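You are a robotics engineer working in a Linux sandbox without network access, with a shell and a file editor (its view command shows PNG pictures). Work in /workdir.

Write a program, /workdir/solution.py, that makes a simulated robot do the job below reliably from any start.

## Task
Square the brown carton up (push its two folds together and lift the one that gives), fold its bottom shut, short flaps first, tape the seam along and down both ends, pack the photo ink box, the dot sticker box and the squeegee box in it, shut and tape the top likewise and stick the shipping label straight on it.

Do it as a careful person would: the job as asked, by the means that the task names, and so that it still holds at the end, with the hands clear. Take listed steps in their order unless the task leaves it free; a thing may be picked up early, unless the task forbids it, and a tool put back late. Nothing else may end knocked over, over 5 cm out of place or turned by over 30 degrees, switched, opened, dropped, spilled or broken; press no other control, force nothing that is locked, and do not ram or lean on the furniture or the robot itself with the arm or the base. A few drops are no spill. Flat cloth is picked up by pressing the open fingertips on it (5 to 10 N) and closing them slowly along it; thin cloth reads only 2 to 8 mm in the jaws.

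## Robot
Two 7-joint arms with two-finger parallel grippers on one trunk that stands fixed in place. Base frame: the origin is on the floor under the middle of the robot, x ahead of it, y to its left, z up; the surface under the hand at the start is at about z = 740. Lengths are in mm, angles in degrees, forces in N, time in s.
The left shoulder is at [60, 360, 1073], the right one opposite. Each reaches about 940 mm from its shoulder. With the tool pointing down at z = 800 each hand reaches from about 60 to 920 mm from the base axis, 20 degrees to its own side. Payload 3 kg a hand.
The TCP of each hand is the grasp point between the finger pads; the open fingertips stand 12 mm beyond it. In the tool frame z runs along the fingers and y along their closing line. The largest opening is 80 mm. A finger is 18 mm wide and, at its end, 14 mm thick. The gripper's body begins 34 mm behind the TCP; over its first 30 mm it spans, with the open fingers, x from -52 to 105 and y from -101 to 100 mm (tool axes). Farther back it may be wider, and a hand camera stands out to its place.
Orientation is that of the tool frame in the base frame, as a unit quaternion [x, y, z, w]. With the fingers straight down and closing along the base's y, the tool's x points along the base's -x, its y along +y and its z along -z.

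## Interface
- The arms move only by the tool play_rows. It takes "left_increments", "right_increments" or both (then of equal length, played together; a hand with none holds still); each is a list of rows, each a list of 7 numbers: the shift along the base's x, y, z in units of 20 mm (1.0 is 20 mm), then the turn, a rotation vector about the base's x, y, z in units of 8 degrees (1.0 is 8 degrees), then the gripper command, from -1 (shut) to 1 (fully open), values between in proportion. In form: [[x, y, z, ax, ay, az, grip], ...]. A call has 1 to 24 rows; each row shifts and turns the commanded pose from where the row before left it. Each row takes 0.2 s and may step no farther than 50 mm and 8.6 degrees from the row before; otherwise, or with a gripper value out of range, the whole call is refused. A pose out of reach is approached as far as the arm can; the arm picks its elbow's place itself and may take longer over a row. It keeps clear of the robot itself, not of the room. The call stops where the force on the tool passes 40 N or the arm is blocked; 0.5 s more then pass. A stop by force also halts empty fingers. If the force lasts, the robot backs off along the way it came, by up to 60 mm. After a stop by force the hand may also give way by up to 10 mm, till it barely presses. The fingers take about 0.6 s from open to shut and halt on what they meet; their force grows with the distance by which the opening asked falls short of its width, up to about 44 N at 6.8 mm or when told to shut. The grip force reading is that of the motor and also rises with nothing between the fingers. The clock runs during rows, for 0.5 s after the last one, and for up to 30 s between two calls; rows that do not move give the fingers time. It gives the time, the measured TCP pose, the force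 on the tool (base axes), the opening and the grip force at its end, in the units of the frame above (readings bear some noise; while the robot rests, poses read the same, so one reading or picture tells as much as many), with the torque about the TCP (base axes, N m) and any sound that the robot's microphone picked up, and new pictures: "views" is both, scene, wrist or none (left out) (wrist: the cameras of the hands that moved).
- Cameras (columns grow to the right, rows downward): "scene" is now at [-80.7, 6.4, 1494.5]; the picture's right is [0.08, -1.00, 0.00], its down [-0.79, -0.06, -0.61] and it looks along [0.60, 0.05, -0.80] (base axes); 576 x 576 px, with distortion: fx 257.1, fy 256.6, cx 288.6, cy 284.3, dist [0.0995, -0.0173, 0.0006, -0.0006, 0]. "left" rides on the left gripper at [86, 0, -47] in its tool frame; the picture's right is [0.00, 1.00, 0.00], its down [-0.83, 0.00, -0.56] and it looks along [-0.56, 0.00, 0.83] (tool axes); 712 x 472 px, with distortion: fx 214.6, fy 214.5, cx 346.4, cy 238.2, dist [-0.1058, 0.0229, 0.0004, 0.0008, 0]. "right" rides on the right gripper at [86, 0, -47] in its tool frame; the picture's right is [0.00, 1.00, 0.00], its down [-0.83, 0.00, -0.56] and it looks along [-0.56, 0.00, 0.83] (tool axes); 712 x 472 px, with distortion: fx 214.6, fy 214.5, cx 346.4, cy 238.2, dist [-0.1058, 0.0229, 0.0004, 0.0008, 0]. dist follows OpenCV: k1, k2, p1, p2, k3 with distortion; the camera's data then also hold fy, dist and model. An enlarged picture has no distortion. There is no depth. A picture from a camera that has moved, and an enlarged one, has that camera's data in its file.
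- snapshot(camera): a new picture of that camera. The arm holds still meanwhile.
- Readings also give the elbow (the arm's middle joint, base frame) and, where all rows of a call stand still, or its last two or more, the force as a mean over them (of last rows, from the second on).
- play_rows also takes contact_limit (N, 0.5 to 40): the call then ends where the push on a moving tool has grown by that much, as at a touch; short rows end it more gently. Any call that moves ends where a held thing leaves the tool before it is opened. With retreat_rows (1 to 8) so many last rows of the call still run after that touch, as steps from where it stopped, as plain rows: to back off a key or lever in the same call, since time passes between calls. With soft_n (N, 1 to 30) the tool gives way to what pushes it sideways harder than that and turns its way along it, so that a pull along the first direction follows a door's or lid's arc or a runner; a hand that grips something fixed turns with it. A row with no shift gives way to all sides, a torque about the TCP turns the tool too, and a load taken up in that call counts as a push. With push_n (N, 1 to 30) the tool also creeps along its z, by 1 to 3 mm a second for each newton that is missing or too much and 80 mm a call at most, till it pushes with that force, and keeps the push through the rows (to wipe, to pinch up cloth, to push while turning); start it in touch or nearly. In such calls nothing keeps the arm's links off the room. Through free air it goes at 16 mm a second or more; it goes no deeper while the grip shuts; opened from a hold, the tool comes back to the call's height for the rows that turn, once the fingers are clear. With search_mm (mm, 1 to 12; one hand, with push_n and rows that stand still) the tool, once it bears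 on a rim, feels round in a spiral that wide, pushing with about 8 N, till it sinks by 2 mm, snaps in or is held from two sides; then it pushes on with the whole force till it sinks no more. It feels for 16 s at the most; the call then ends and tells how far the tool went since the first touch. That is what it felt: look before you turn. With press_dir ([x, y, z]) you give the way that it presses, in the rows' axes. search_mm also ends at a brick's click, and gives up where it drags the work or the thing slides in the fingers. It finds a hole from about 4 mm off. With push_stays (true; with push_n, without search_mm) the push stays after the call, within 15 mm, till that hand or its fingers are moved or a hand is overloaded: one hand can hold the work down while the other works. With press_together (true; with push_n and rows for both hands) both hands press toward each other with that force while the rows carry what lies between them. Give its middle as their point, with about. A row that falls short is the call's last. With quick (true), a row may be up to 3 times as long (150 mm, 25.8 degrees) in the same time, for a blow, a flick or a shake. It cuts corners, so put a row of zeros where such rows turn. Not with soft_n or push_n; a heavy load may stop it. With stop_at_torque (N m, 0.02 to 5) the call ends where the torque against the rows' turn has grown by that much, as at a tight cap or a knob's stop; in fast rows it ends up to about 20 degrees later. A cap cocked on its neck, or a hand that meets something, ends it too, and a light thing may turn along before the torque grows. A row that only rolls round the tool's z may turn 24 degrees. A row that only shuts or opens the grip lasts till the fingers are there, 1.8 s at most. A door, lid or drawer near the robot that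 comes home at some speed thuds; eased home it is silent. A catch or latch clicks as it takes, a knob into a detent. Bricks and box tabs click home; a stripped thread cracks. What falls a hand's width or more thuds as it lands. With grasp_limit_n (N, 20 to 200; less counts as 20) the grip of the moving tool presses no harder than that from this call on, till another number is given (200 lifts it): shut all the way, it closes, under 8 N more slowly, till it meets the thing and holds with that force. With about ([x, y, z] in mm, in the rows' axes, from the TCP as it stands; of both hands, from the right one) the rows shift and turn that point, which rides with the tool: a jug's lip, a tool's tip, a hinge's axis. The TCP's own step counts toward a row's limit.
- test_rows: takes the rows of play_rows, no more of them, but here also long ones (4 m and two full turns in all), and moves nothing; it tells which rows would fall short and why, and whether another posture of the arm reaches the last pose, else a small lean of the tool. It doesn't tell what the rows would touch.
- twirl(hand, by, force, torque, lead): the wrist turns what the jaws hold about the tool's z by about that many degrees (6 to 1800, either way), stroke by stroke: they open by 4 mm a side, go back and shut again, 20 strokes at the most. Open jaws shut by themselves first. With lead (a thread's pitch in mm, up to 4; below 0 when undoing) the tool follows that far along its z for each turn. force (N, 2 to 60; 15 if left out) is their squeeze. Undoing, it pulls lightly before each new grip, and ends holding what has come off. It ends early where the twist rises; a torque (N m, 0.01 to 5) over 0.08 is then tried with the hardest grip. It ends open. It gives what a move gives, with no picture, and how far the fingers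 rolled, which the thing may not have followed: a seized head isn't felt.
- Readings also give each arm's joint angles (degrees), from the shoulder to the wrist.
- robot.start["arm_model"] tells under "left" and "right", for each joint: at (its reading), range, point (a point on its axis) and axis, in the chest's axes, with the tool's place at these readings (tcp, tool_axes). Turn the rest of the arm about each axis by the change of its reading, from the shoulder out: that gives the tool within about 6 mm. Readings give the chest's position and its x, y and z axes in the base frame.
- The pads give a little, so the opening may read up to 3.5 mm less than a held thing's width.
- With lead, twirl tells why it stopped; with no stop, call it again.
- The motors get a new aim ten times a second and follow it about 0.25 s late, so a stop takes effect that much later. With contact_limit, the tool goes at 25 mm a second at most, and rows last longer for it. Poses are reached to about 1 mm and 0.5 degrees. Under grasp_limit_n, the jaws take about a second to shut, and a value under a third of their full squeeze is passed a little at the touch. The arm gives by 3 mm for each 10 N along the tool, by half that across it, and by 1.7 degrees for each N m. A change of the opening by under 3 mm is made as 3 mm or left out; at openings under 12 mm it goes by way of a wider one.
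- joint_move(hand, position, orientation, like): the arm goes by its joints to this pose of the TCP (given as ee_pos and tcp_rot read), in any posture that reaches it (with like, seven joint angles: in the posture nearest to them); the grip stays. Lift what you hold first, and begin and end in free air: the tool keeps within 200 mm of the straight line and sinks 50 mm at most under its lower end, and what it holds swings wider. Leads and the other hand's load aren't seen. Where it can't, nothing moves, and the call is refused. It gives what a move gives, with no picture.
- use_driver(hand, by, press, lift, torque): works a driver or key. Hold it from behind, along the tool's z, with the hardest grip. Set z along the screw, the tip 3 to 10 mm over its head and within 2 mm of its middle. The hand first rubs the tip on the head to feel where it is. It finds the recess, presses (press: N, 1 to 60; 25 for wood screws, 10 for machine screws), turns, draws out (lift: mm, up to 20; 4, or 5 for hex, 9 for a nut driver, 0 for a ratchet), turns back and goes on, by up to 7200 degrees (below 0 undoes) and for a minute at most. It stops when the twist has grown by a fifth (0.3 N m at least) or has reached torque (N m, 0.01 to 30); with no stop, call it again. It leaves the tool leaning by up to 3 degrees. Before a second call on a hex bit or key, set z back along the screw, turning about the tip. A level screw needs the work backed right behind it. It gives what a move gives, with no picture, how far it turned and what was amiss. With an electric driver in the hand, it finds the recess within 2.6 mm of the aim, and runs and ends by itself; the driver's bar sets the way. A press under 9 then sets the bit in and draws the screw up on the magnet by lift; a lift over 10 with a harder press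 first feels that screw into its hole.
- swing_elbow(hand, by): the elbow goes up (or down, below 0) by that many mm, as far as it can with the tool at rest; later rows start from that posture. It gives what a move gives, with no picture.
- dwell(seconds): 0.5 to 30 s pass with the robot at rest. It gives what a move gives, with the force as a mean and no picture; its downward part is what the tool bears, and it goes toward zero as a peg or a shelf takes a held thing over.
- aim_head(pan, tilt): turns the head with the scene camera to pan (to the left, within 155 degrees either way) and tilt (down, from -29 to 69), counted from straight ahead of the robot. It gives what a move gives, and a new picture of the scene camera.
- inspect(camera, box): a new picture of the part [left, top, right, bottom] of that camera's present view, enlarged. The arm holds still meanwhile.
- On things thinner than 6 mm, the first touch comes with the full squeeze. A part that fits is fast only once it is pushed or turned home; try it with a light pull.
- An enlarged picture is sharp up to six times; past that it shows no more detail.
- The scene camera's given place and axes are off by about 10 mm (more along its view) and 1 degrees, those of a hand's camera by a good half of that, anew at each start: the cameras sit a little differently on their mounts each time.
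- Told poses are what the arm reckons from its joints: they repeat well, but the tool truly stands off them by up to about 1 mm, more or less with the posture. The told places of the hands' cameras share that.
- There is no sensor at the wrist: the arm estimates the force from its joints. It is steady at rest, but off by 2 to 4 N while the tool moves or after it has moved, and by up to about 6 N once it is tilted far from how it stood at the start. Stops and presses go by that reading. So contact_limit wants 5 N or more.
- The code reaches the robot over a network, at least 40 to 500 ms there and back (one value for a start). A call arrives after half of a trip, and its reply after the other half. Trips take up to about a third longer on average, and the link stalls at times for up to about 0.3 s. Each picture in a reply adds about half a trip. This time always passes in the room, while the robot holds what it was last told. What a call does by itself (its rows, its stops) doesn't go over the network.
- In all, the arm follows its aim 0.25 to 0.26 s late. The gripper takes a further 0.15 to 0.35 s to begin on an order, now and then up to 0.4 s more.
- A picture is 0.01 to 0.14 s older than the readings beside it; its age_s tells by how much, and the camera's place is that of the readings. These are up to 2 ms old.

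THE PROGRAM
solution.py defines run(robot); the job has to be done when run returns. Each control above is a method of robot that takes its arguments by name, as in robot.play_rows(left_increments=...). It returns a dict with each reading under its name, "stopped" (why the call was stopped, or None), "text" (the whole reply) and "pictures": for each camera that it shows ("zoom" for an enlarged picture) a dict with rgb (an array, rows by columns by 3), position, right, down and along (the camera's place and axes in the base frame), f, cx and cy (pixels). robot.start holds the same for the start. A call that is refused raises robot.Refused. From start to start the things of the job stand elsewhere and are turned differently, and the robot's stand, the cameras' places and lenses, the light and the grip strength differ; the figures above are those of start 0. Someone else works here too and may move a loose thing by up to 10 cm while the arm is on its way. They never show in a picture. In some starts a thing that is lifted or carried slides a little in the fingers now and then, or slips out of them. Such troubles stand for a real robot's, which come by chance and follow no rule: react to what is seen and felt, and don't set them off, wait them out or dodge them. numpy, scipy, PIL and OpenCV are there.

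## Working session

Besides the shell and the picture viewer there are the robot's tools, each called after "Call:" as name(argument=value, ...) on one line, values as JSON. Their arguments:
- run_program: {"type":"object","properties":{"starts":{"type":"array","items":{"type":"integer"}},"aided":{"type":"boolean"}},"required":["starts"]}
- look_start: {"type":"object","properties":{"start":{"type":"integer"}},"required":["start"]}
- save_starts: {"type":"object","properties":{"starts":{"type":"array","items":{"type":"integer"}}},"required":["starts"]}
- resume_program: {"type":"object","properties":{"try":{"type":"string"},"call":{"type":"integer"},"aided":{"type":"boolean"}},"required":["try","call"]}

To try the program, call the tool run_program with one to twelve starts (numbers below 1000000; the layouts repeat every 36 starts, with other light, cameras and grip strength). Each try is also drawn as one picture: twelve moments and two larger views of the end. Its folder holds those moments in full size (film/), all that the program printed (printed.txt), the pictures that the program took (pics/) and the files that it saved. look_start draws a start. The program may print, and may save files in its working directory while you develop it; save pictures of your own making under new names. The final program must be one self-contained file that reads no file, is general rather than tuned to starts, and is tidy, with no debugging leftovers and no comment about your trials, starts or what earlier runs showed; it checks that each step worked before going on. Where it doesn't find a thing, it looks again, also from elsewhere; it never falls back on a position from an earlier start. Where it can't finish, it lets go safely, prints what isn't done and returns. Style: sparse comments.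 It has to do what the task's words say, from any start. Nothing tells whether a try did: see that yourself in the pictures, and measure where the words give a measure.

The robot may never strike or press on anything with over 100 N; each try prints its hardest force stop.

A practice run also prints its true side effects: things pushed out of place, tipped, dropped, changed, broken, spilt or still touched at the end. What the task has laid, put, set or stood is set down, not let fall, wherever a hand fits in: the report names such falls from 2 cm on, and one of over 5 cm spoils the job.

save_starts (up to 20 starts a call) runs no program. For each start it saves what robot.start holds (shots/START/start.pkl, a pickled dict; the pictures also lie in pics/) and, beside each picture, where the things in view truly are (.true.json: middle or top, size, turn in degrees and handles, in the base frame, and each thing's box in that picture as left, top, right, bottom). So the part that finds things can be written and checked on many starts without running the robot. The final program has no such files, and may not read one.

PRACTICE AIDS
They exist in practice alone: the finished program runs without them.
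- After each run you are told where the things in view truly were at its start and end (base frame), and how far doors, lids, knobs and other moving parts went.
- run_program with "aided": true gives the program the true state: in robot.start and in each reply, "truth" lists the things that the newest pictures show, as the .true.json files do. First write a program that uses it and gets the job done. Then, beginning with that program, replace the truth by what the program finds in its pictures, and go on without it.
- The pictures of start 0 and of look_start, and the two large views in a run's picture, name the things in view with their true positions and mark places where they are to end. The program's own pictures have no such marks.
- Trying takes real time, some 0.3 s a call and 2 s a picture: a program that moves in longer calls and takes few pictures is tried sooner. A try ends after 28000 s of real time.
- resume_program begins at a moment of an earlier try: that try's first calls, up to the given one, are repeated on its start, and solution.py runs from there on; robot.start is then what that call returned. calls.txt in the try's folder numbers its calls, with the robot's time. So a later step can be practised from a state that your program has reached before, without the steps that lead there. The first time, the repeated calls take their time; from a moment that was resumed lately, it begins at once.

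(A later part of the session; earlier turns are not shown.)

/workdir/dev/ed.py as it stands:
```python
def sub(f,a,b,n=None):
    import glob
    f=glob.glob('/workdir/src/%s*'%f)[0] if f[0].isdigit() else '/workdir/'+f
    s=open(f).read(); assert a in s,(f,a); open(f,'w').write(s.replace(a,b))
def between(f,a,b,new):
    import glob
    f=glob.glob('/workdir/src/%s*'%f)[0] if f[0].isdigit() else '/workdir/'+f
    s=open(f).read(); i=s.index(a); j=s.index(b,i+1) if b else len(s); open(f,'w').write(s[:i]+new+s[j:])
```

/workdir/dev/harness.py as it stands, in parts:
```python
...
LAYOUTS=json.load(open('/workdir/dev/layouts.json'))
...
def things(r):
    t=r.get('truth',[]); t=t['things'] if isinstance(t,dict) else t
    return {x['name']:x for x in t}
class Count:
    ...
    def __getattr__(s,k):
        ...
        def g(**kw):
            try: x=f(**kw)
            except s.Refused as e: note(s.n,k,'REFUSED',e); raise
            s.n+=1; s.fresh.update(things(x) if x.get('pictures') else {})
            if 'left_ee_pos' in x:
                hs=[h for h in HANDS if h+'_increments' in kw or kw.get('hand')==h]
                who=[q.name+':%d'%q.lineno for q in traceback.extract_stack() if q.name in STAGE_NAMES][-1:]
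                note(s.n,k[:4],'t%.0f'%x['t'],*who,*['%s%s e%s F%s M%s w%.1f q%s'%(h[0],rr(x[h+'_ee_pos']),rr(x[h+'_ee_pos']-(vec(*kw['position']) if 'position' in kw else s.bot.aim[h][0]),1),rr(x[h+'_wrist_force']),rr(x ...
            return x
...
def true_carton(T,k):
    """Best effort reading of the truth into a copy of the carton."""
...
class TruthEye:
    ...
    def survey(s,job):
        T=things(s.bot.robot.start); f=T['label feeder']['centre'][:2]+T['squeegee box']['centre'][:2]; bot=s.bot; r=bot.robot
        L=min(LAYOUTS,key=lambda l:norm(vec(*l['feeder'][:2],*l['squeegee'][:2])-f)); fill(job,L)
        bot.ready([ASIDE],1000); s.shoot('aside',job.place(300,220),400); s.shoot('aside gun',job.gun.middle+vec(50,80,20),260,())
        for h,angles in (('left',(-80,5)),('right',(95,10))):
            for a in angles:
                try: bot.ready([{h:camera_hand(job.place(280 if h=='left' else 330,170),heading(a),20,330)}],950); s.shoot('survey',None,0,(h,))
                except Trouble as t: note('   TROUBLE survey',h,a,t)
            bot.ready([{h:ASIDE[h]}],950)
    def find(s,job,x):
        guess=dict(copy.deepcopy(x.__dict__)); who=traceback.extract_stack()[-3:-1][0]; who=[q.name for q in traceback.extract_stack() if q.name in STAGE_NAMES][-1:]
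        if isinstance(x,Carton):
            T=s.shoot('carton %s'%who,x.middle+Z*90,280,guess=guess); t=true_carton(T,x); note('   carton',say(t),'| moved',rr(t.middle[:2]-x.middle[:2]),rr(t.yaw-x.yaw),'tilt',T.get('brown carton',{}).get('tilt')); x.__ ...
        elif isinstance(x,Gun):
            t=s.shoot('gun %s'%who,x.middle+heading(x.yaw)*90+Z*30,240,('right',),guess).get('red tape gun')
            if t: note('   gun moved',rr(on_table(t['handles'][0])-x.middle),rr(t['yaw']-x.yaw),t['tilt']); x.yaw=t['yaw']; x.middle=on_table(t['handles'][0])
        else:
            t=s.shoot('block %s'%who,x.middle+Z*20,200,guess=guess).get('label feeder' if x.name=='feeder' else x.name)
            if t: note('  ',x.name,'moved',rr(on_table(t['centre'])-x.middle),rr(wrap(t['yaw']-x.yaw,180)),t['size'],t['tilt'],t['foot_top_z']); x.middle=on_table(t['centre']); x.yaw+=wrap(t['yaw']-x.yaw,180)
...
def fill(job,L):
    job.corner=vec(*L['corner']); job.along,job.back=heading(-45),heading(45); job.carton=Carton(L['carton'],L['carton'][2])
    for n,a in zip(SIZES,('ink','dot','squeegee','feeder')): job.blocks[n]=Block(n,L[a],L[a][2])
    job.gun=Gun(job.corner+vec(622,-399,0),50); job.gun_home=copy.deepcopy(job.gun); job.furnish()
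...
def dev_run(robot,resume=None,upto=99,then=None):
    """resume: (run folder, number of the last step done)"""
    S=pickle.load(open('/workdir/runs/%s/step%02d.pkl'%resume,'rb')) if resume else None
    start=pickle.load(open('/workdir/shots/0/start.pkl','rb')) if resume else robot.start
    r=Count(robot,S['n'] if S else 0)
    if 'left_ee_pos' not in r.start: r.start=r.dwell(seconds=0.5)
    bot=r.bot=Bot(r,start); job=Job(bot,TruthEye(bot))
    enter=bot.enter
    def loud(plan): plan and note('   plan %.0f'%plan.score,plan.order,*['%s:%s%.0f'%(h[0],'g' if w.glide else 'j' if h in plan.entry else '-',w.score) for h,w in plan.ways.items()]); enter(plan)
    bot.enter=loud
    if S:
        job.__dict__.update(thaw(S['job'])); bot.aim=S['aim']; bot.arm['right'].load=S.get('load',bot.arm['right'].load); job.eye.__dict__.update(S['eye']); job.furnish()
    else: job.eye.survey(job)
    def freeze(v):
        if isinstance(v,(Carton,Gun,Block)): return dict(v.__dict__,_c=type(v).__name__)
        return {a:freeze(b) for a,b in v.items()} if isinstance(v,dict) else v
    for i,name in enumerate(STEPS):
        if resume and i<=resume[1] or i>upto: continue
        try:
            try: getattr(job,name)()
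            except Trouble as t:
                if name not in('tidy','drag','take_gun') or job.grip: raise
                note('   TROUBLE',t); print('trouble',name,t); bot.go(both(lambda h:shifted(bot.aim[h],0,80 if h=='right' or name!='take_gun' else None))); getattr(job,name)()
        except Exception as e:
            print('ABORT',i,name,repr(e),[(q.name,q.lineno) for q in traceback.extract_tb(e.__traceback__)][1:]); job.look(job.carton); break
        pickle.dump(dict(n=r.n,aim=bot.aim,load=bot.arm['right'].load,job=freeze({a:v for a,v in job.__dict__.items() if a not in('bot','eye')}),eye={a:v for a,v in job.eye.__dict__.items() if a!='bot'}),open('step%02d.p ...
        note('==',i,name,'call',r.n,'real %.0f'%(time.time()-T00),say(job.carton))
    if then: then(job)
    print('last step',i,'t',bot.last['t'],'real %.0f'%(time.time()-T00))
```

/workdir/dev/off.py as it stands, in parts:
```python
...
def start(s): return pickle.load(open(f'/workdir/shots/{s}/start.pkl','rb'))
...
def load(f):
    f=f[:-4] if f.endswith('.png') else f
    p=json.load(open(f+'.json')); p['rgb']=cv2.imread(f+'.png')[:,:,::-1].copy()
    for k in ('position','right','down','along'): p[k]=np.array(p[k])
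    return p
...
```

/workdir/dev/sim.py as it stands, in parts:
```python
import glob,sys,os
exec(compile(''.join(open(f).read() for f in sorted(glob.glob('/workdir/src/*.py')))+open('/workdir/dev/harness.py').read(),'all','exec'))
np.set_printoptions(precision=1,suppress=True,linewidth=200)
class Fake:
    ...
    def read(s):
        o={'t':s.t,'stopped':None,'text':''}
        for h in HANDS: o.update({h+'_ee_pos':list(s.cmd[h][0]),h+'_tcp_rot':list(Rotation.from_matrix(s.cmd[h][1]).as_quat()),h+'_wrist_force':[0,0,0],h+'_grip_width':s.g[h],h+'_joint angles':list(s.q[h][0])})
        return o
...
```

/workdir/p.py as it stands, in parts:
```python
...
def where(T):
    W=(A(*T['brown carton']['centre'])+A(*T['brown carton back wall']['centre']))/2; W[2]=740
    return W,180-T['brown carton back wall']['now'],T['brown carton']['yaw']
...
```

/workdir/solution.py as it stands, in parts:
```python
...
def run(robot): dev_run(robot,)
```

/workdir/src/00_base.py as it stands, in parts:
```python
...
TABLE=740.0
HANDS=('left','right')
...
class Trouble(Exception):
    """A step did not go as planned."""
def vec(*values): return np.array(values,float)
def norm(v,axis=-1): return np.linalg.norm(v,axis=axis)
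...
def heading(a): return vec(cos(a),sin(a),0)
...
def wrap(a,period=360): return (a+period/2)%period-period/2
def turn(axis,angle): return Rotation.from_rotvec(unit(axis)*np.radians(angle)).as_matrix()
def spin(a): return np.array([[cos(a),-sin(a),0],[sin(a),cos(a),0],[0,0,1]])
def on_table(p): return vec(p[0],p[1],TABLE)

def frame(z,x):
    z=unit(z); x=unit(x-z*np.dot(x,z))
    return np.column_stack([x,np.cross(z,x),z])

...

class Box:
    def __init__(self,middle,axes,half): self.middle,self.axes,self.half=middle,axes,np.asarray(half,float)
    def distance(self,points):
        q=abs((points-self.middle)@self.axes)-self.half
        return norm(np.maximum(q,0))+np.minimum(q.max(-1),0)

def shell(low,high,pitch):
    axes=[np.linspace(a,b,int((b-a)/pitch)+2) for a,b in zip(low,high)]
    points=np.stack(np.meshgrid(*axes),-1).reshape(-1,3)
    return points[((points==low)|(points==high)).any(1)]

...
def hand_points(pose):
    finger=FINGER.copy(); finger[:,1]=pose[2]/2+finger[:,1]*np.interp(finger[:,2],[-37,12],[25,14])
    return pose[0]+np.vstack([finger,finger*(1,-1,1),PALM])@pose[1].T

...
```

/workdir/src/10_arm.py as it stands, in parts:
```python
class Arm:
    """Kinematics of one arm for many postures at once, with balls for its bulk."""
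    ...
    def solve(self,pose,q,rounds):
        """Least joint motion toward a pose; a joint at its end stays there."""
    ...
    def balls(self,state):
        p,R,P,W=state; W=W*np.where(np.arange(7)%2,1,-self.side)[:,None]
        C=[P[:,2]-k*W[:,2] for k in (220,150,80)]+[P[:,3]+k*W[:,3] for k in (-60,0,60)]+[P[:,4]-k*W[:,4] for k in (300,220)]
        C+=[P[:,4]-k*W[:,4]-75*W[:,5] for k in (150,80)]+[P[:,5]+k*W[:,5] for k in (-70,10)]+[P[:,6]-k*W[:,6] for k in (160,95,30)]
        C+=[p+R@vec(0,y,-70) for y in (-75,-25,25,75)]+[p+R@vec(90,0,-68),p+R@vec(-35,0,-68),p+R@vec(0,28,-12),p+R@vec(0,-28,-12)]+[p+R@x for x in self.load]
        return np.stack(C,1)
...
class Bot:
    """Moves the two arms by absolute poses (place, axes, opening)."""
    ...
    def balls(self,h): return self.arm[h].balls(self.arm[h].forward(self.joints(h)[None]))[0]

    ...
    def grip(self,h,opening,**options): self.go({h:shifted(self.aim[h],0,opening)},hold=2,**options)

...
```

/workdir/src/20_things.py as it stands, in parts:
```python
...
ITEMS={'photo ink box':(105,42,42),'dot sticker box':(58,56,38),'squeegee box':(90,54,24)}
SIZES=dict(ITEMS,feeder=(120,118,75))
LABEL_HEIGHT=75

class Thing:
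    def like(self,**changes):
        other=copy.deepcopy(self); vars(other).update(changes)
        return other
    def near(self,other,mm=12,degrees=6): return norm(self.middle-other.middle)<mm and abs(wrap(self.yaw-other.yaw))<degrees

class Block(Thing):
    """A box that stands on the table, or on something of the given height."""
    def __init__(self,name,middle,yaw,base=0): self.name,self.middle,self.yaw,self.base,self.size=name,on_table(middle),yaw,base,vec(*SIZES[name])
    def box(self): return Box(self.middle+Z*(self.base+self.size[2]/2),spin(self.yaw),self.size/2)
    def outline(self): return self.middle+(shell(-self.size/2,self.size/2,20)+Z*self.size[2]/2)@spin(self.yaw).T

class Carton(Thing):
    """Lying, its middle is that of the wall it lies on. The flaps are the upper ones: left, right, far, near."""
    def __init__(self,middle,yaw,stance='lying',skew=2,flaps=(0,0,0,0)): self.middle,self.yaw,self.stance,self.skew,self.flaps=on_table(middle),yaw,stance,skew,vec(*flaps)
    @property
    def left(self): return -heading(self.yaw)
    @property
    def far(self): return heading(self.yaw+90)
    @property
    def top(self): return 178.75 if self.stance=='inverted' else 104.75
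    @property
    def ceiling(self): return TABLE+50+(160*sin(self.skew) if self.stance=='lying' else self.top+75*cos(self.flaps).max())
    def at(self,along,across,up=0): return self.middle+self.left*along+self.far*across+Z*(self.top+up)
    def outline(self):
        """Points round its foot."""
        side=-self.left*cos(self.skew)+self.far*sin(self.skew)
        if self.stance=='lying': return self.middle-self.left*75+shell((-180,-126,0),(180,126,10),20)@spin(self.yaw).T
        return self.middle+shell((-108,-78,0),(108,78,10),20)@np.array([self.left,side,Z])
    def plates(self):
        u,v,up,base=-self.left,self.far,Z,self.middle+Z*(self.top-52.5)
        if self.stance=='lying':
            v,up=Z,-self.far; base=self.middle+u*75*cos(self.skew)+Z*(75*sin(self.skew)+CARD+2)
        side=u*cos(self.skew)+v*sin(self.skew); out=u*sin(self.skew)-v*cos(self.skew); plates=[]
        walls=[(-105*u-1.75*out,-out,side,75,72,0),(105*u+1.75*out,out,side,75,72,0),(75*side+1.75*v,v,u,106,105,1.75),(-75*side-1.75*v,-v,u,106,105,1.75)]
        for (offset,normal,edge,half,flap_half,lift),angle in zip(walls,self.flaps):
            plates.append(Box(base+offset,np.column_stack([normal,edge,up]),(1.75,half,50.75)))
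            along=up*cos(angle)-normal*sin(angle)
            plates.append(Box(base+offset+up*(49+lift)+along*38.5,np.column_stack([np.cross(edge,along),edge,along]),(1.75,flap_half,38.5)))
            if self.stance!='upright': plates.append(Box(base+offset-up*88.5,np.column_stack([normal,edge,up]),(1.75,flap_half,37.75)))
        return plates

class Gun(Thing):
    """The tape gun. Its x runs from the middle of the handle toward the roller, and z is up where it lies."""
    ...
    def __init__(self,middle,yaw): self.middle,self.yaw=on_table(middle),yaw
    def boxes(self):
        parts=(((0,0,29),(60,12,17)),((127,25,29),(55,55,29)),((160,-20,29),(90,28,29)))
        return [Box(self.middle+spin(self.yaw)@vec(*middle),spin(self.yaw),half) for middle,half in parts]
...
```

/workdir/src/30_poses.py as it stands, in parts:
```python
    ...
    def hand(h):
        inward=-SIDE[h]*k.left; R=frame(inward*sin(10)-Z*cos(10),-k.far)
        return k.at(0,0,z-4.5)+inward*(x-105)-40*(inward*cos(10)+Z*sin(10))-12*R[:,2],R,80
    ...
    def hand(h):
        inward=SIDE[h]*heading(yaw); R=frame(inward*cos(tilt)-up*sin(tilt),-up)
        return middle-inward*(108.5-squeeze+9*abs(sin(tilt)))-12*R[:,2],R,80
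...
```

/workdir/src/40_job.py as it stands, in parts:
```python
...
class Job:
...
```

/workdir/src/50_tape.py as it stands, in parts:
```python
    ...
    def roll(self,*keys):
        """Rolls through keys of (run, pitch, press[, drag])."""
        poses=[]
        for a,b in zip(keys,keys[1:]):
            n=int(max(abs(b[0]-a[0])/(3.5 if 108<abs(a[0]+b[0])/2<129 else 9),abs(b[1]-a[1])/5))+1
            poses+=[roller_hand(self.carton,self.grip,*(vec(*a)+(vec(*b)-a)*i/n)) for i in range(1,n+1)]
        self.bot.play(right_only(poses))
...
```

View /workdir/pics/m.png

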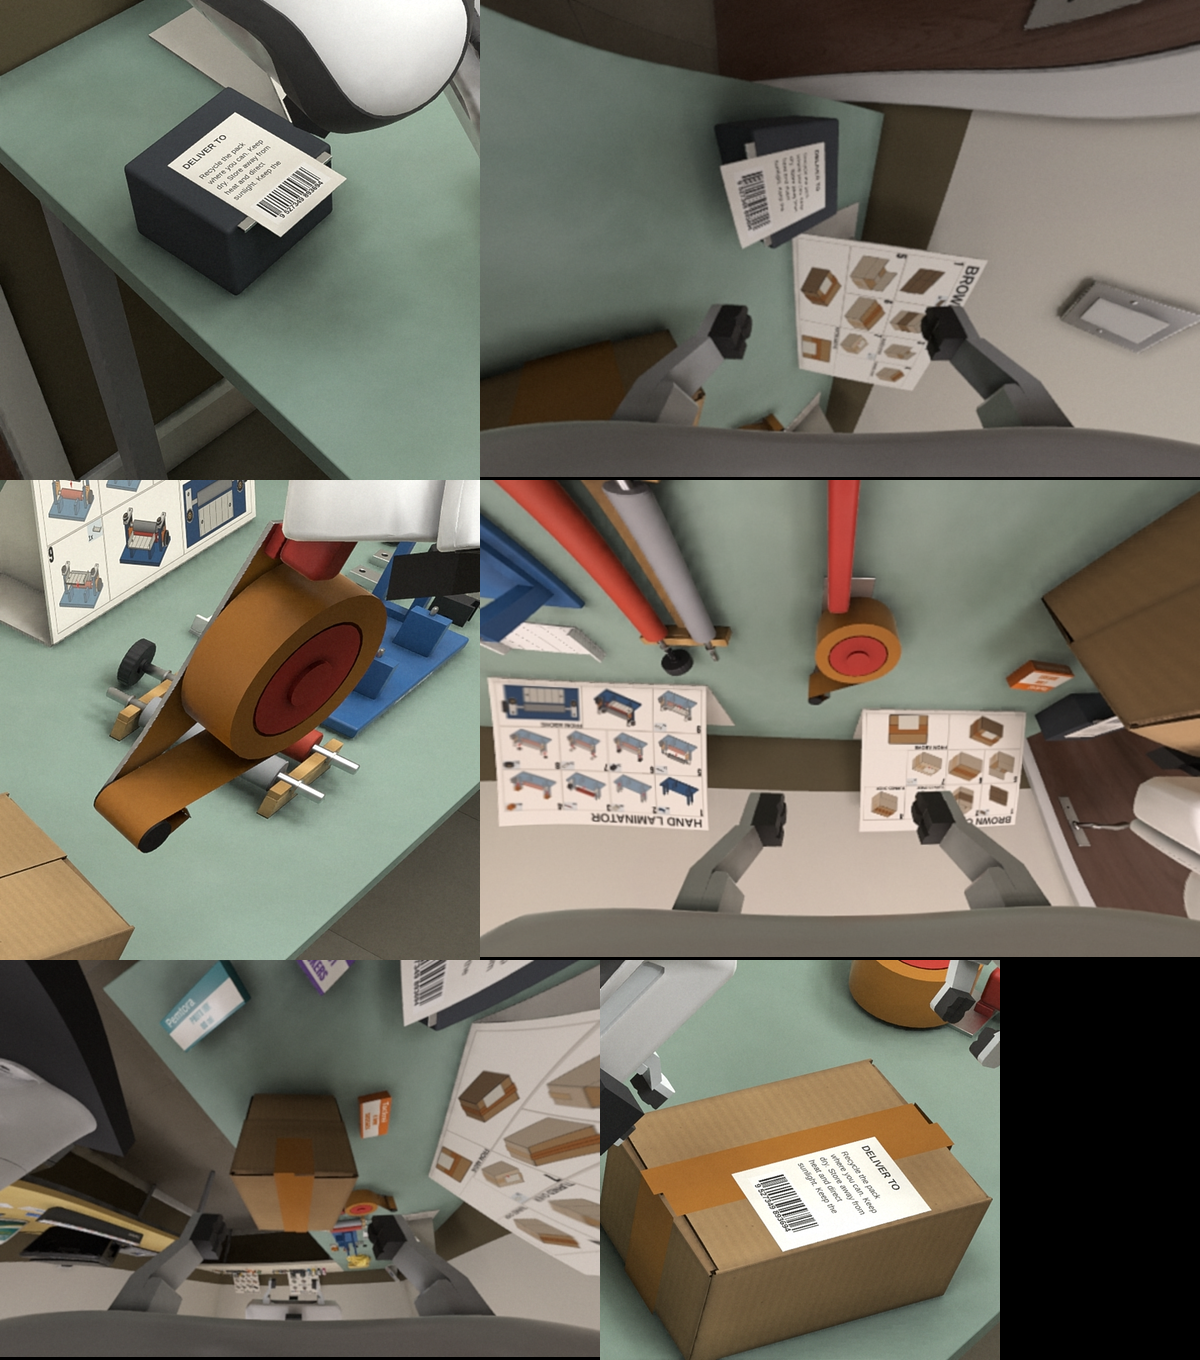

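```bash
cd /workdir && export OMP_NUM_THREADS=1 OPENBLAS_NUM_THREADS=1 && python3 - <<'E'
exec(open('dev/ed.py').read())
sub('00',"""    def distance(self,points):""","""    def corners(self): return self.middle+(Box.SIGNS*self.half)@self.axes.T
    def distance(self,points):""")
sub('00',"class Box:\n","class Box:\n    SIGNS=np.array(list(itertools.product((-1,1),repeat=3)))\n")
sub('00',"def shell(","""def disc(middle,radius,half): return np.array([middle+radius*heading(a)+Z*z for a in range(0,360,15) for z in (-half,half)])

def shell(""")
sub('20',"""class Thing:
""","""class Thing:
    \"\"\"A camera sees a thing as convex parts, each a colour and its corners. SPREAD is how unsure each of its numbers is.\"\"\"
    SPREAD=vec(30,30,10)
    PERIOD=360
    def vary(self,by): self.middle,self.yaw=self.middle+vec(by[0],by[1],0),self.yaw+by[2]
""")
sub('20',"""    def outline(self): return self.middle+(shell(-self.size/2""","""    def parts(self): return [(PAINT[self.name],self.box().corners())]
    def outline(self): return self.middle+(shell(-self.size/2""")
sub('20',"""of the given height.\"\"\"
""","""of the given height.\"\"\"
    PERIOD=180
""")
sub('20',"LABEL_HEIGHT=75\n","PAINT=dict(zip(ITEMS,('teal','purple','orange')))\nLABEL_HEIGHT=75\n")
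sub('20',"class Carton(Thing):","""class Label(Thing):
    PERIOD=180
    def __init__(self,middle,yaw): self.middle,self.yaw=middle,yaw
    def parts(self): return [('white',Box(self.middle,spin(self.yaw),(38,57,0)).corners())]

class Feeder(Block):
    PERIOD=360
    def parts(self):
        label=Label(self.middle-heading(self.yaw+90)*25+Z*LABEL_HEIGHT,self.yaw)
        return [('dark',self.box().corners()+(self.box().middle-self.box().corners())*0.03)]+label.parts()

class Carton(Thing):""")
sub('20',"""    def __init__(self,middle,yaw,stance='lying'""","""    SPREAD=vec(30,30,10,8,4,4,4,4)
    PERIOD=180
    def __init__(self,middle,yaw,stance='lying'""")
sub('20',"""    def plates(self):""","""    def vary(self,by):
        super().vary(by)
        if self.skew>10: self.skew+=by[3]
        if self.stance!='lying': self.flaps=self.flaps+by[4:]
    def parts(self): return [('card',plate.corners()) for plate in self.plates()]
    def plates(self):""")
sub('20',"""    def boxes(self):""","""    SHAPE=[('red',Box(0*Z,np.eye(3),(59,10.5,15.5)).corners()),('red',disc(ROLL,38,24.5)),('tape',disc(ROLL,55,24)),('tape',disc(ROLLER,12,24))]
    def pose(self): return self.middle+Z*29,spin(self.yaw)
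    def parts(self):
        middle,axes=self.pose()
        return [(colour,middle+corners@axes.T) for colour,corners in Gun.SHAPE]
    def boxes(self):""")
open('src/20_things.py','a').write('''
class HeldGun(Gun):
    """The gun in the jaws, where it can slide and turn. The grip is the hand's place and axes in the gun's frame."""
    SPREAD=vec(6,4,4)
    def __init__(self,hand,grip): self.hand,self.grip=hand,grip
    def vary(self,by): self.grip=self.grip[0]+vec(by[0],0,by[1]),turn(vec(0,1,0),by[2])@self.grip[1]
    def pose(self):
        axes=self.hand[1]@self.grip[1].T
        return self.hand[0]-axes@self.grip[0],axes
''')
E
cat > src/35_sight.py <<'E'

# Against the table: log(red/green) and log(blue/green) at two ends of a line, the distance from it, and a range of log brightness.
COLOURS=dict(table=((0,0.005),(0.005,-0.02),0.06,(-1.6,0.5)),card=((0.25,-0.2),(0.35,-0.3),0.07,(-2.3,0.7)),
             tape=((0.44,-0.45),(0.6,-0.9),0.09,(-2.3,0.5)),orange=((0.55,-0.33),(0.76,-0.85),0.09,(-2,0.5)),
             red=((0.75,-0.02),(1.2,-0.1),0.22,(-2,0.5)),teal=((-0.13,0.08),(-0.9,0.12),0.08,(-2,0.7)),
             purple=((0.24,0.3),(0.55,0.8),0.12,(-2,0.5)),white=((0.1,0.08),(0.16,0.03),0.07,(0.1,2)),
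             dark=((0.04,0.17),(0.11,0.08),0.07,(-3,-0.7)))
MOUNT_SPREAD=dict(scene=vec(10,10,15,1,1,1),left=vec(6,6,8,0.6,0.6,0.6),right=vec(6,6,8,0.6,0.6,0.6))

def tones(rgb):
    logs=np.log(cv2.GaussianBlur(rgb.astype(np.float32),(0,0),0.7)+4)
    return np.dstack([logs[...,0]-logs[...,1],logs[...,2]-logs[...,1],logs.mean(2)])

def table_tone(picture):
    """The tone of the green table top, which gives a camera's colour cast."""
    x=tones(picture['rgb'])[::3,::3].reshape(-1,3); x=x[(abs(x[:,:2]-(-0.16,-0.06))<(0.14,0.16)).all(1)&(x[:,2]>4.2)]
    if len(x)<300: raise Trouble('the table is not in view')
    tone=np.median(x,0)
    for _ in range(4): tone=np.median(x[np.argsort(norm(x[:,:2]-tone[:2]))[:len(x)//2]],0)
    return tone

class View:
    """An undistorted picture. The mount is the camera's shift and turn from its told place; bulk is balls that hide things."""
    def __init__(self,camera,picture,mount,tone,bulk):
        self.camera,self.mount=camera,mount; self.f,self.centre=picture['f'],vec(picture['cx'],picture['cy'])
        self.position,self.axes=vec(*picture['position']),np.column_stack([picture[k] for k in ('right','down','along')])
        self.rgb=picture['rgb'].astype(np.float32); self.size=np.array(self.rgb.shape[1::-1]); self.maps={}
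        if 'dist' in picture:
            lens=[np.array([[self.f,0,picture['cx']],[0,fy,picture['cy']],[0,0,1]]) for fy in (picture['fy'],self.f)]
            self.rgb=cv2.undistort(self.rgb,lens[0],np.array(picture['dist']),None,lens[1])
        self.tones=tones(self.rgb)-tone; light=self.tones[::3,::3,2][norm(self.tones[::3,::3,:2])<0.04]
        if len(light)>1000: self.tones[...,2]-=np.percentile(light,60)
        self.open=np.ones(self.size[::-1],np.float32)
        for pixel,depth,radius in zip(*self.project(bulk[:,:3]),bulk[:,3]):
            if depth>radius+8: cv2.circle(self.open,pixel.astype(int).tolist(),int(self.f*radius/depth)+1,0,-1)
    def project(self,points,mount=None):
        mount=self.mount if mount is None else mount
        local=(points-self.position)@(self.axes@Rotation.from_rotvec(mount[3:],degrees=True).as_matrix())-mount[:3]
        return self.centre+self.f*local[...,:2]/np.maximum(local[...,2:],1),local[...,2]
    def colour(self,name):
        if name not in self.maps:
            a,b,radius,(low,high)=COLOURS[name]; x=self.tones[...,:2]-np.float32(a); line=np.float32(b)-np.float32(a); light=self.tones[...,2]
            x-=np.clip(x@line/(line@line),0,1)[...,None]*line
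            self.maps[name]=np.clip(1.5-np.hypot(x[...,0],x[...,1])/radius,0,1)*(light>low)*(light<high)*self.open
        return self.maps[name]
    def at(self,image,pixels):
        return cv2.remap(image,pixels.reshape(len(pixels),-1,2).astype(np.float32),None,cv2.INTER_LINEAR)
    def hulls(self,parts):
        """For each part before the camera: its colour, and the numbers and pixels of the corners on its outline."""
        first=0
        for colour,corners in parts:
            pixels,depths=self.project(corners)
            if depths.min()>20:
                hull=cv2.convexHull(pixels.astype(np.float32),returnPoints=False)[:,0]
                yield colour,first+hull,pixels[hull]
            first+=len(corners)
    def cover(self,hulls):
        mask=np.zeros(self.size[::-1],np.uint8)
        for _,_,pixels in hulls: cv2.fillConvexPoly(mask,np.round(pixels*8).astype(np.int32),1,shift=3)
        return mask
    def edges(self,parts,reach):
        """Seeks the edges of the parts within reach of their outline.

        Each row holds two corners, the share between them, the outward normal, the edge's offset in mm,
        how clear it is, mm to the pixel, and whether the picture belies the outline there."""
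        hulls=list(self.hulls(parts)); corners=np.vstack([c for _,c in parts]); found=[np.zeros((0,9))]
        for colour in {hull[0] for hull in hulls}:
            group=[hull for hull in hulls if hull[0]==colour]; rows=[]
            for _,numbers,pixels in group:
                for i,j,side in zip(numbers,np.roll(numbers,-1),np.roll(pixels,-1,0)-pixels):
                    n=int(min(norm(side)/5,norm(corners[i]-corners[j])/5)+0.5)
                    rows+=[(i,j,(k+0.5)/n,side[1]/norm(side),-side[0]/norm(side)) for k in range(n)]
            if not rows: continue
            rows=np.array(rows); pixels,depths=self.project(between(corners,rows)); scale=depths/self.f
            step=rows[:,None,3:]*np.maximum(3,2.5/scale)[:,None,None]; across=pixels[:,None]+step*vec(-1,1)[:,None]
            keep=(self.at(self.cover(group),across)==(1,0)).all(1)&(self.at(self.open,across)>0.99).all(1)
            if not keep.any(): continue
            rows,pixels,scale,across=rows[keep],pixels[keep],scale[keep],across[keep]
            span=np.clip(reach/scale,2,45); offsets=np.arange(-int(span.max())-4,int(span.max())+5)
            line=pixels[:,None]+rows[:,None,3:]*offsets[:,None]; own=self.at(self.colour(colour),line); beyond=self.at(self.colour('table'),line)
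            if colour in PAINT.values(): own=np.maximum(own,0.6*self.at(self.colour('white'),line))
            if colour in ('white','red'): beyond=self.at(self.open,line)-own
            rgb=self.at(self.rgb,line); slope=norm(rgb[:,2:]-rgb[:,:-2])[:,2:-2]; offsets=offsets[3:-3]
            clear=(own[:,:-6]+own[:,1:-5])*(beyond[:,5:-1]+beyond[:,6:])/4
            merit=(clear*np.sqrt(slope)*np.maximum(0,1-(offsets/(span[:,None]+1))**2)**0.5)[:,1:-1]; best=merit.argmax(1)+1; n=np.arange(len(rows))
            a,b,c=(slope[n,best+k] for k in (-1,0,1)); offset=offsets[best]+np.clip((c-a)/(2*np.maximum(2*b-a-c,0.1*b+1e-6)),-1,1)
            belied=np.maximum(self.at(self.colour('table'),across)[:,0],self.at(self.colour(colour),across)[:,1])>0.6
            found.append(np.column_stack([rows,offset*scale,clear[n,best]*(clear[n,best]>0.25)*(merit.max(1)>0),scale,belied]))
        return np.vstack(found)

def between(corners,rows):
    a,b=(corners[...,rows[:,k].astype(int),:] for k in (0,1))
    return a+(b-a)*rows[:,2:3]

def fit(things,views,reaches,mounts={}):
    """Shifts the things, and these mounts, till outlines lie on edges.

    Returns how many outline points agree, how many are belied, and how unsure the first thing's numbers stay."""
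    spreads=[thing.SPREAD for thing in things]+[MOUNT_SPREAD[camera] for camera in mounts]
    ends=np.cumsum([len(s) for s in spreads]); slots=[slice(end-len(s),end) for end,s in zip(ends,spreads)]; spread=np.concatenate(spreads)
    total=np.r_[np.zeros(ends[len(things)-1]),np.ravel(list(mounts.values()))]/spread
    for reach in reaches:
        slopes,edges=[],[]
        for thing,slot in zip(things,slots):
            parts=thing.parts(); shapes=[parts]
            for by in np.diag(thing.SPREAD)/100: other=thing.like(); other.vary(by); shapes.append(other.parts())
            shapes=np.array([np.vstack([c for _,c in shape]) for shape in shapes])
            for view in views:
                rows=view.edges(parts,reach); points=between(shapes,rows); pixels=view.project(points)[0]; J=np.zeros((len(rows),len(spread),2))
                J[:,slot]=(pixels[1:]-pixels[0]).transpose(1,0,2)
                for camera,place in zip(mounts,slots[len(things):]):
                    if camera==view.camera: J[:,place]=np.stack([view.project(points[0],view.mount+by)[0]-pixels[0] for by in np.diag(spread[place])/100],1)
                slopes.append(100*(J*rows[:,None,3:5]).sum(2)*rows[:,7:8]); edges.append(rows)
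        J=np.vstack(slopes); offset,clear,scale,belied=np.vstack(edges)[:,5:].T; noise=np.hypot(0.8,0.8*scale); change=0*total
        for width in (reach,reach/2,reach/4,reach/4):
            weight=clear/noise**2/(1+((offset-J@change)/np.maximum(width,noise))**2)**2
            hessian=J.T@(J*weight[:,None])+np.eye(len(spread)); change=np.linalg.solve(hessian,J.T@(weight*offset)-total)
        total+=change
        for thing,slot in zip(things,slots): thing.vary((change*spread)[slot])
        for camera,slot in zip(mounts,slots[len(things):]): mounts[camera]+=(change*spread)[slot]
    agree=(clear>0)&(abs(offset-J@change)<1.5*noise)
    return agree.sum(),(belied*~agree).sum(),(np.sqrt(np.diag(np.linalg.inv(hessian)))*spread)[slots[0]]

def scan(thing,views,places,yaws):
    """Copies of the thing at those places and turns that cover most of its colours and least of the table, best first."""
    parts=thing.like(middle=thing.middle*Z,yaw=0).parts(); random=np.random.default_rng(0); scores=np.zeros((len(yaws),len(places)))
    for colour in {colour for colour,_ in parts}:
        group=[corners for c,corners in parts if c==colour]; points=[]
        for corners in group:
            n=36//len(group)+2; points.append(0.1*corners.mean(0)+0.9*between(corners,np.c_[random.integers(len(corners),size=(n,2)),random.random(n)]))
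        for view in views:
            merit=view.colour(colour)-view.colour('table')
            for score,yaw in zip(scores,yaws): score+=view.at(merit,view.project(places[:,None]*(1,1,0)+np.vstack(points)@spin(yaw).T)[0]).mean(1)
    found=[]
    for i in np.argsort(-scores,None)[:300]:
        other=thing.like(middle=places[i%len(places)],yaw=yaws[i//len(places)])
        if len(found)<4 and not any(norm(other.middle-x.middle)<20 and abs(wrap(other.yaw-x.yaw,thing.PERIOD))<25 for x in found): found.append(other)
    return found
E
cat > dev/see.py <<'E'
import glob,sys,os
exec(compile(''.join(open(f).read() for f in sorted(glob.glob('/workdir/src/*.py')))+open('/workdir/dev/harness.py').read(),'all','exec'))
from PIL import Image
np.set_printoptions(precision=1,suppress=True,linewidth=200)
START=pickle.load(open('/workdir/shots/0/start.pkl','rb'))
class Stub: start=START
BOT=Bot(Stub,START)
def looks(run): return {int(f[-7:-4]):pickle.load(open(f,'rb')) for f in sorted(glob.glob('/workdir/runs/%s/look*.pkl'%run))}
def bulk(last):
    BOT.last=last; return np.vstack([np.c_[BOT.balls(h)[:15],Arm.RADII[:15]] for h in HANDS]+[np.pad(hand_points(BOT.pose(h)),((0,0),(0,1)),constant_values=8) for h in HANDS])
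CAM=dict(zoom='scene',left='left',right='right')
def views(d,mounts,tone,only=None): return [View(CAM[c],p,mounts[CAM[c]],tone[CAM[c]],bulk(d['last'])) for c,p in d['pics'].items() if not only or c in only]
def draw(v,ts,reach=3,pad=25,w=400):
    P=np.vstack([v.project(c)[0] for t in ts for _,c in t.parts()]); lo=np.clip(P.min(0)-pad,0,v.size-20).astype(int); hi=np.clip(P.max(0)+pad,lo+20,v.size).astype(int)
    k=w/max(hi-lo); im=cv2.resize((v.rgb*(0.6+0.4*v.open[...,None]))[lo[1]:hi[1],lo[0]:hi[0]],None,fx=k,fy=k,interpolation=cv2.INTER_CUBIC); im=np.clip(im*1.15,0,255).astype(np.uint8)
    for t in ts:
        parts=t.parts(); R=v.edges(parts,reach); px=v.project(between(np.vstack([c for _,c in parts]),R))[0]
        for p,r in zip(px,R):
            q=(p-lo+0.5)*k-0.5; ok=r[6]>0 and abs(r[5])<1.5*np.hypot(.8,.8*r[7])
            cv2.circle(im,np.round(q).astype(int).tolist(),1,(0,255,0) if ok else (255,0,0) if r[8] else (255,255,0) if r[6]>0 else (0,120,255),-1)
    return im
def sheet(ims,cols=4,w=400):
    W=Image.new('RGB',(cols*w,-(-len(ims)//cols)*w))
    for i,im in enumerate(ims): W.paste(Image.fromarray(im),(i%cols*w,i//cols*w))
    W.save('/workdir/pics/m.png')
def true_thing(T,x):
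    if isinstance(x,Carton): return true_carton(T,x)
    x=x.like(); t=T.get('red tape gun' if isinstance(x,Gun) else 'label feeder' if x.name=='feeder' else x.name)
    if t: x.middle=on_table(t['handles'][0] if isinstance(x,Gun) else t['centre']); x.yaw+=wrap(t['yaw']-x.yaw,x.PERIOD); return x
def grid(middle,r,step): return np.array([middle+vec(x,y,0) for x in np.arange(-r,r+1,step) for y in np.arange(-r,r+1,step) if np.hypot(x,y)<=r+1])
def calibrate(run,L=None,show=False):
    L=L or looks(run); S=[d for d in L.values() if d['tag'] in('aside','aside gun','survey')]; T={}
    for d in S: T.update(d['truth'])
    tone={CAM[c]:table_tone(p) for d in S for c,p in d['pics'].items()}; mounts={c:np.zeros(6) for c in MOUNT_SPREAD}
    V=[v for d in S for v in views(d,mounts,tone,('zoom',) if d['tag']=='aside' else None)]
    lay=LAYOUTS[int(run.split('start')[1])%36]; corner=vec(*lay['corner']); U,W=heading(-45),heading(45)
    area=lambda u1,v1,st:np.array([corner+U*u+W*v for u in range(20,u1,st) for v in range(20,v1,st)])
    t0=time.time(); k=scan(Carton(corner,0),V,area(600,400,15),np.arange(-135,45,6))[0]; t1=time.time()
    q=fit([k],V,(40,30,20,10,5),mounts); ts=[k]; t2=time.time()
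    for x in [Block(n,corner,0) for n in ITEMS]+[Feeder('feeder',corner,0),Gun(corner,0)]:
        C=scan(x,V,area(900,480,12),np.arange(0,x.PERIOD,12)); Q=[fit([c],V,(14,7,3)) for c in C]; ts.append(C[int(np.argmax([a-b for a,b,_ in Q]))])
    t3=time.time(); q=fit(ts,V,(5,3,3),mounts)
    print(run,q[:2],'cpu %.1f %.1f %.1f %.1f'%(t1-t0,t2-t1,t3-t2,time.time()-t3),*[np.r_[(x.middle-true_thing(T,x).middle)[:2],x.yaw-true_thing(T,x).yaw] for x in ts if true_thing(T,x)])
    return mounts,tone,V,ts
E
python3 - <<'E'
exec(open('/workdir/dev/see.py').read())
m,tone,V,ts=calibrate('067_start12'); print(m)
sheet([draw(V[0],ts,w=700),draw(V[2],ts,w=700),draw(V[1],ts[-1:],w=700),draw(V[5],ts,w=700)],2,700)
E
```

```text
067_start12 (np.int64(1798), np.float64(163.0)) cpu 1.5 0.4 12.6 0.7 [1.  0.6 0.7] [-2.1 -1.7  0.5] [ -4.1  -1.2 -88.8] [-2.1  3.5  1. ] [-3.7  1.3  0.2]
{'scene': array([  5.8,  13. , -29.8,   0.5,   0.4,  -1.1]), 'left': array([ 1.3, -1.3,  1.4,  0.3,  0.1, -1.3]), 'right': array([  6.9,   3.1, -10.2,   0.3,   0. ,  -0.9])}
```

View /workdir/pics/m.png

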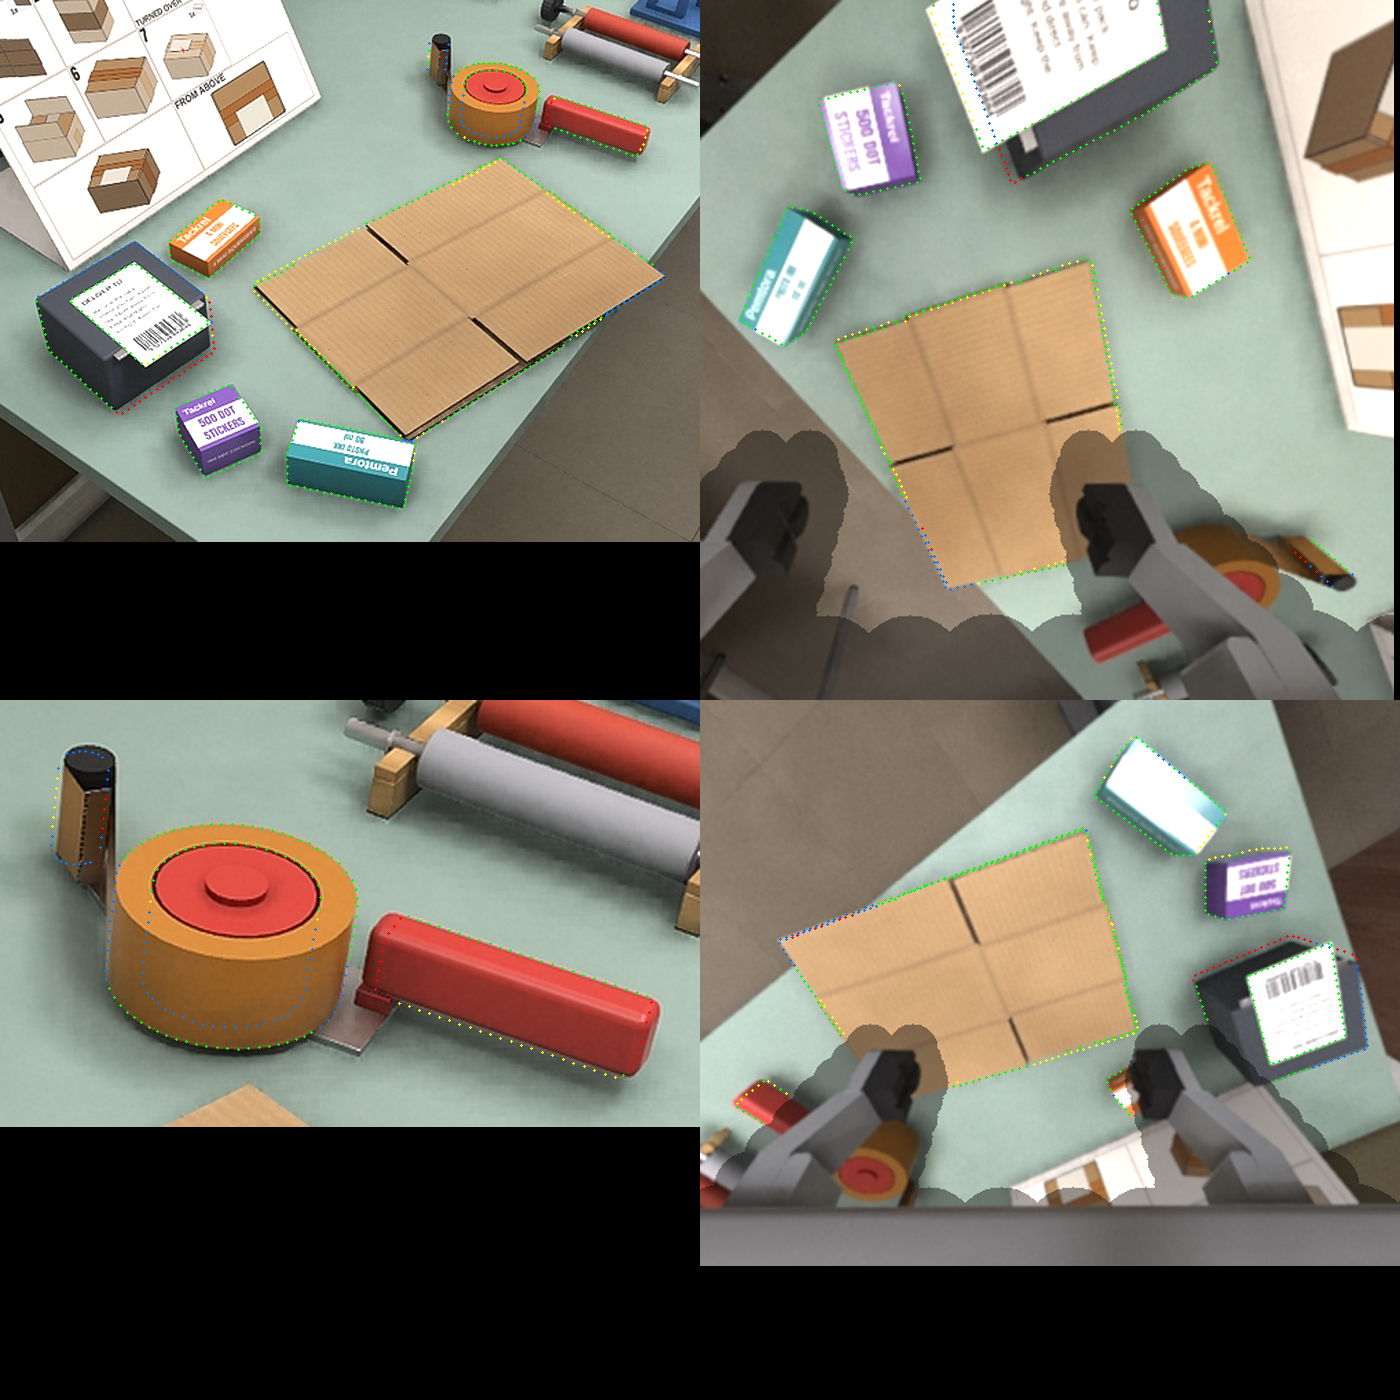

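```bash
cd /workdir && export OMP_NUM_THREADS=1 OPENBLAS_NUM_THREADS=1 && cat > /tmp/s.py <<'E'
exec(open('/workdir/dev/see.py').read())
class Shaped(Thing):
    def __init__(s,x,make,p0,sp):
        s.middle,s.yaw,s.make,s.p=x.middle,x.yaw,make,np.array(p0,float); s.SPREAD=np.r_[0.15,0.15,0.15,sp]
    def vary(s,by): Thing.vary(s,by); s.p=s.p+by[3:]
    def parts(s): return [(c,s.middle+v@spin(s.yaw).T) for c,v in s.make(s.p)]
def bx(lo,hi): return Box((vec(*lo)+hi)/2,np.eye(3),(vec(*hi)-lo)/2).corners()
def flat(p):
    l,r,n,f,z,zl=p; out=[]
    for c,v in Carton(0*Z,0).parts():
        v=v-Z*TABLE; v[:,0]+=np.where(v[:,0]<-95,-l,np.where(v[:,0]>245,r,0)); v[:,1]+=np.where(v[:,1]<-100,-n,np.where(v[:,1]>100,f,0)); v[:,2]+=np.where(v[:,2]>4.5,z,0); out.append((c,v))
    return out
def block(n): return lambda p:[(PAINT[n],bx((-p[0]/2,-p[1]/2,0),(p[0]/2,p[1]/2,p[2])))]
def feeder(p): return [('dark',bx((-p[0],-p[1],0),(p[0],p[2],p[3]))),('white',bx((-p[4],-p[5],p[7]),(p[4],p[6],p[7])))]
def gun(p): return [('red',bx((-p[0],-p[2],p[3]),(p[1],p[2],p[4]))),('tape',disc(vec(p[5],p[6],(p[8]+p[9])/2),p[7],(p[9]-p[8])/2)),('red',disc(vec(p[5],p[6],p[9]),p[10],0))]
def one(run):
    L=looks(run); S=[d for d in L.values() if d['tag'] in('aside','aside gun','survey')]; T={}
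    for d in S: T.update(d['truth'])
    tone={CAM[c]:table_tone(p) for d in S for c,p in d['pics'].items()}; mounts={c:np.zeros(6) for c in MOUNT_SPREAD}
    V=[v for d in S for v in views(d,mounts,tone,('zoom',) if d['tag']=='aside' else None)]
    lay=LAYOUTS[int(run.split('start')[1])%36]; job=Job(BOT,None); fill(job,lay); B=job.blocks
    ts=[Shaped(job.carton,flat,[0]*6,[2]*6)]+[Shaped(B[n],block(n),ITEMS[n],[2]*3) for n in ITEMS]
    fit([job.carton.like()],V,(40,30,20,10,5),mounts); fit(ts,V,(10,7,5),mounts)
    ts+=[Shaped(B['feeder'],feeder,(58,48,57,73,38,82,32,75),[3]*8),Shaped(job.gun,gun,(60,62,11,14,45,127,25,55,5,53,38),[3]*11)]
    q=fit(ts,V,(8,5,4,3,3),mounts); print(run,q[:2],*[m for m in mounts.values()])
    return [t.p for t in ts]
from multiprocessing import Pool
R=Pool(2).map(one,[r.split('/')[-1] for r in sorted(glob.glob('/workdir/runs/06[478]_start*')) if r[-11:] not in('064_start12','064_start18','064_start20','064_start27') and r[-10:]!='064_start3'])
for i in range(6): a=np.array([r[i] for r in R]); print(a.mean(0),a.std(0))
E
python3 /tmp/s.py
```

```text
064_start22 (np.int64(2361), np.float64(10.0)) [-3.2 -5.  14.   0.4  0.2  0.9] [ 2.1  3.9 -1.9  0.3 -0.   0.2] [-0.6  3.3  4.9 -0.1 -0.4  0.1]
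064_start33 (np.int64(1554), np.float64(143.0)) [ -0.4  -7.2 -13.4  -0.   -0.1   0.2] [-1.2  6.8 -5.2 -0.3 -0.2  0.3] [  0.7 -21.7  -8.1   1.2   0.2  -0.5]
067_start27 (np.int64(2224), np.float64(14.0)) [ -1.4 -11.3  -8.7   0.8   0.1   0.3] [ 0.8  5.  -2.4  0.4 -0.2  0.4] [ 3.2 -1.9  0.2 -0.4 -0.   0.1]
067_start3 (np.int64(2068), np.float64(17.0)) [ 4.4  3.2 -2.2 -0.2 -0.3 -0.7] [-4.3 -0.7 -1.1 -0.4 -0.1 -0.4] [ 1.5 -2.8 10.1 -0.   0.3  0.5]
068_start48 (np.int64(2095), np.float64(27.0)) [ 4.6 -6.8 -5.7  0.9 -0.3 -0.4] [-5.8 -0.3  8.8  0.1  0.   0.6] [ 5.  -0.2  8.5 -0.3  0.5  0.2]
068_start56 (np.int64(1388), np.float64(38.0)) [ 0.4 -5.4  5.2  0.7  0.2  0.2] [0. 0. 0. 0. 0. 0.] [4.5 2.1 8.6 0.8 0.3 0.2]
064_start5 (np.int64(2234), np.float64(17.0)) [ 1.2 14.6  8.6 -0.7  0.1 -0.4] [-2.1  4.4  2.5 -0.6 -0.3 -0.4] [-8.3 -0.9  1.  -0.3  0.1  0.3]
067_start12 (np.int64(2206), np.float64(48.0)) [ -0.9  -0.  -29.3  -0.2   0.8  -0.5] [ 2.1  0.4  4.1  0.7 -0.  -0.3] [ 4.9 -1.7 -7.1 -0.3  0.3  0.1]
067_start18 (np.int64(2160), np.float64(17.0)) [  0.3   5.4 -22.5  -0.3   0.7   0.5] [ 6.2  4.4  0.7  0.1 -0.6 -0.1] [ 6.1 -6.5  1.  -0.6 -0.6  0. ]
067_start20 (np.int64(1401), np.float64(65.0)) [-5.7  1.8 -1.4  0.9  0.3 -1.3] [0. 0. 0. 0. 0. 0.] [-2.1 -3.  -5.5 -0.4  0.   0.3]
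067_start31 (np.int64(2246), np.float64(8.0)) [-1.5  5.1 13.7 -0.2 -0.  -0.1] [ 7.5  3.   3.2  0.1  0.  -0. ] [-2.   1.   6.  -0.2  0.2 -0.1]
068_start10 (np.int64(1626), np.float64(77.0)) [ -3.7   1.  -14.4  -1.5  -0.2  -0.9] [-1.2 -0.  -3.   0.   0.4 -0.2] [0.3 0.9 6.6 0.1 0.  0.4]
068_start67 (np.int64(2260), np.float64(13.0)) [ 5.7 -3.  -3.5 -0.4  0.4 -0.1] [-4.7  1.3 12.1 -0.6 -0.5  1. ] [-0.4  2.   0.6 -0.4  0.3  0.2]
[ 0.4 -0.8 -0.7  0.3 -4.   0. ] [0.5 1.5 0.9 0.6 1.4 0. ]
[104.5  41.7  41.9] [0.3 0.4 0.5]
[57.6 55.6 37.6] [0.2 0.3 0.4]
[90.  53.7 23. ] [0.9 0.5 1.2]
[59.2 49.2 58.  73.3 38.4 83.7 32.  75. ] [0.3 0.4 0.7 0.5 0.1 0.5 0.7 0.2]
[ 59.   70.   10.   13.7  42.4 130.   26.6  54.1   4.   52.3  36.7] [0.8 0.9 0.3 0.9 1.  0.7 1.5 0.1 1.  1.  0.7]
```

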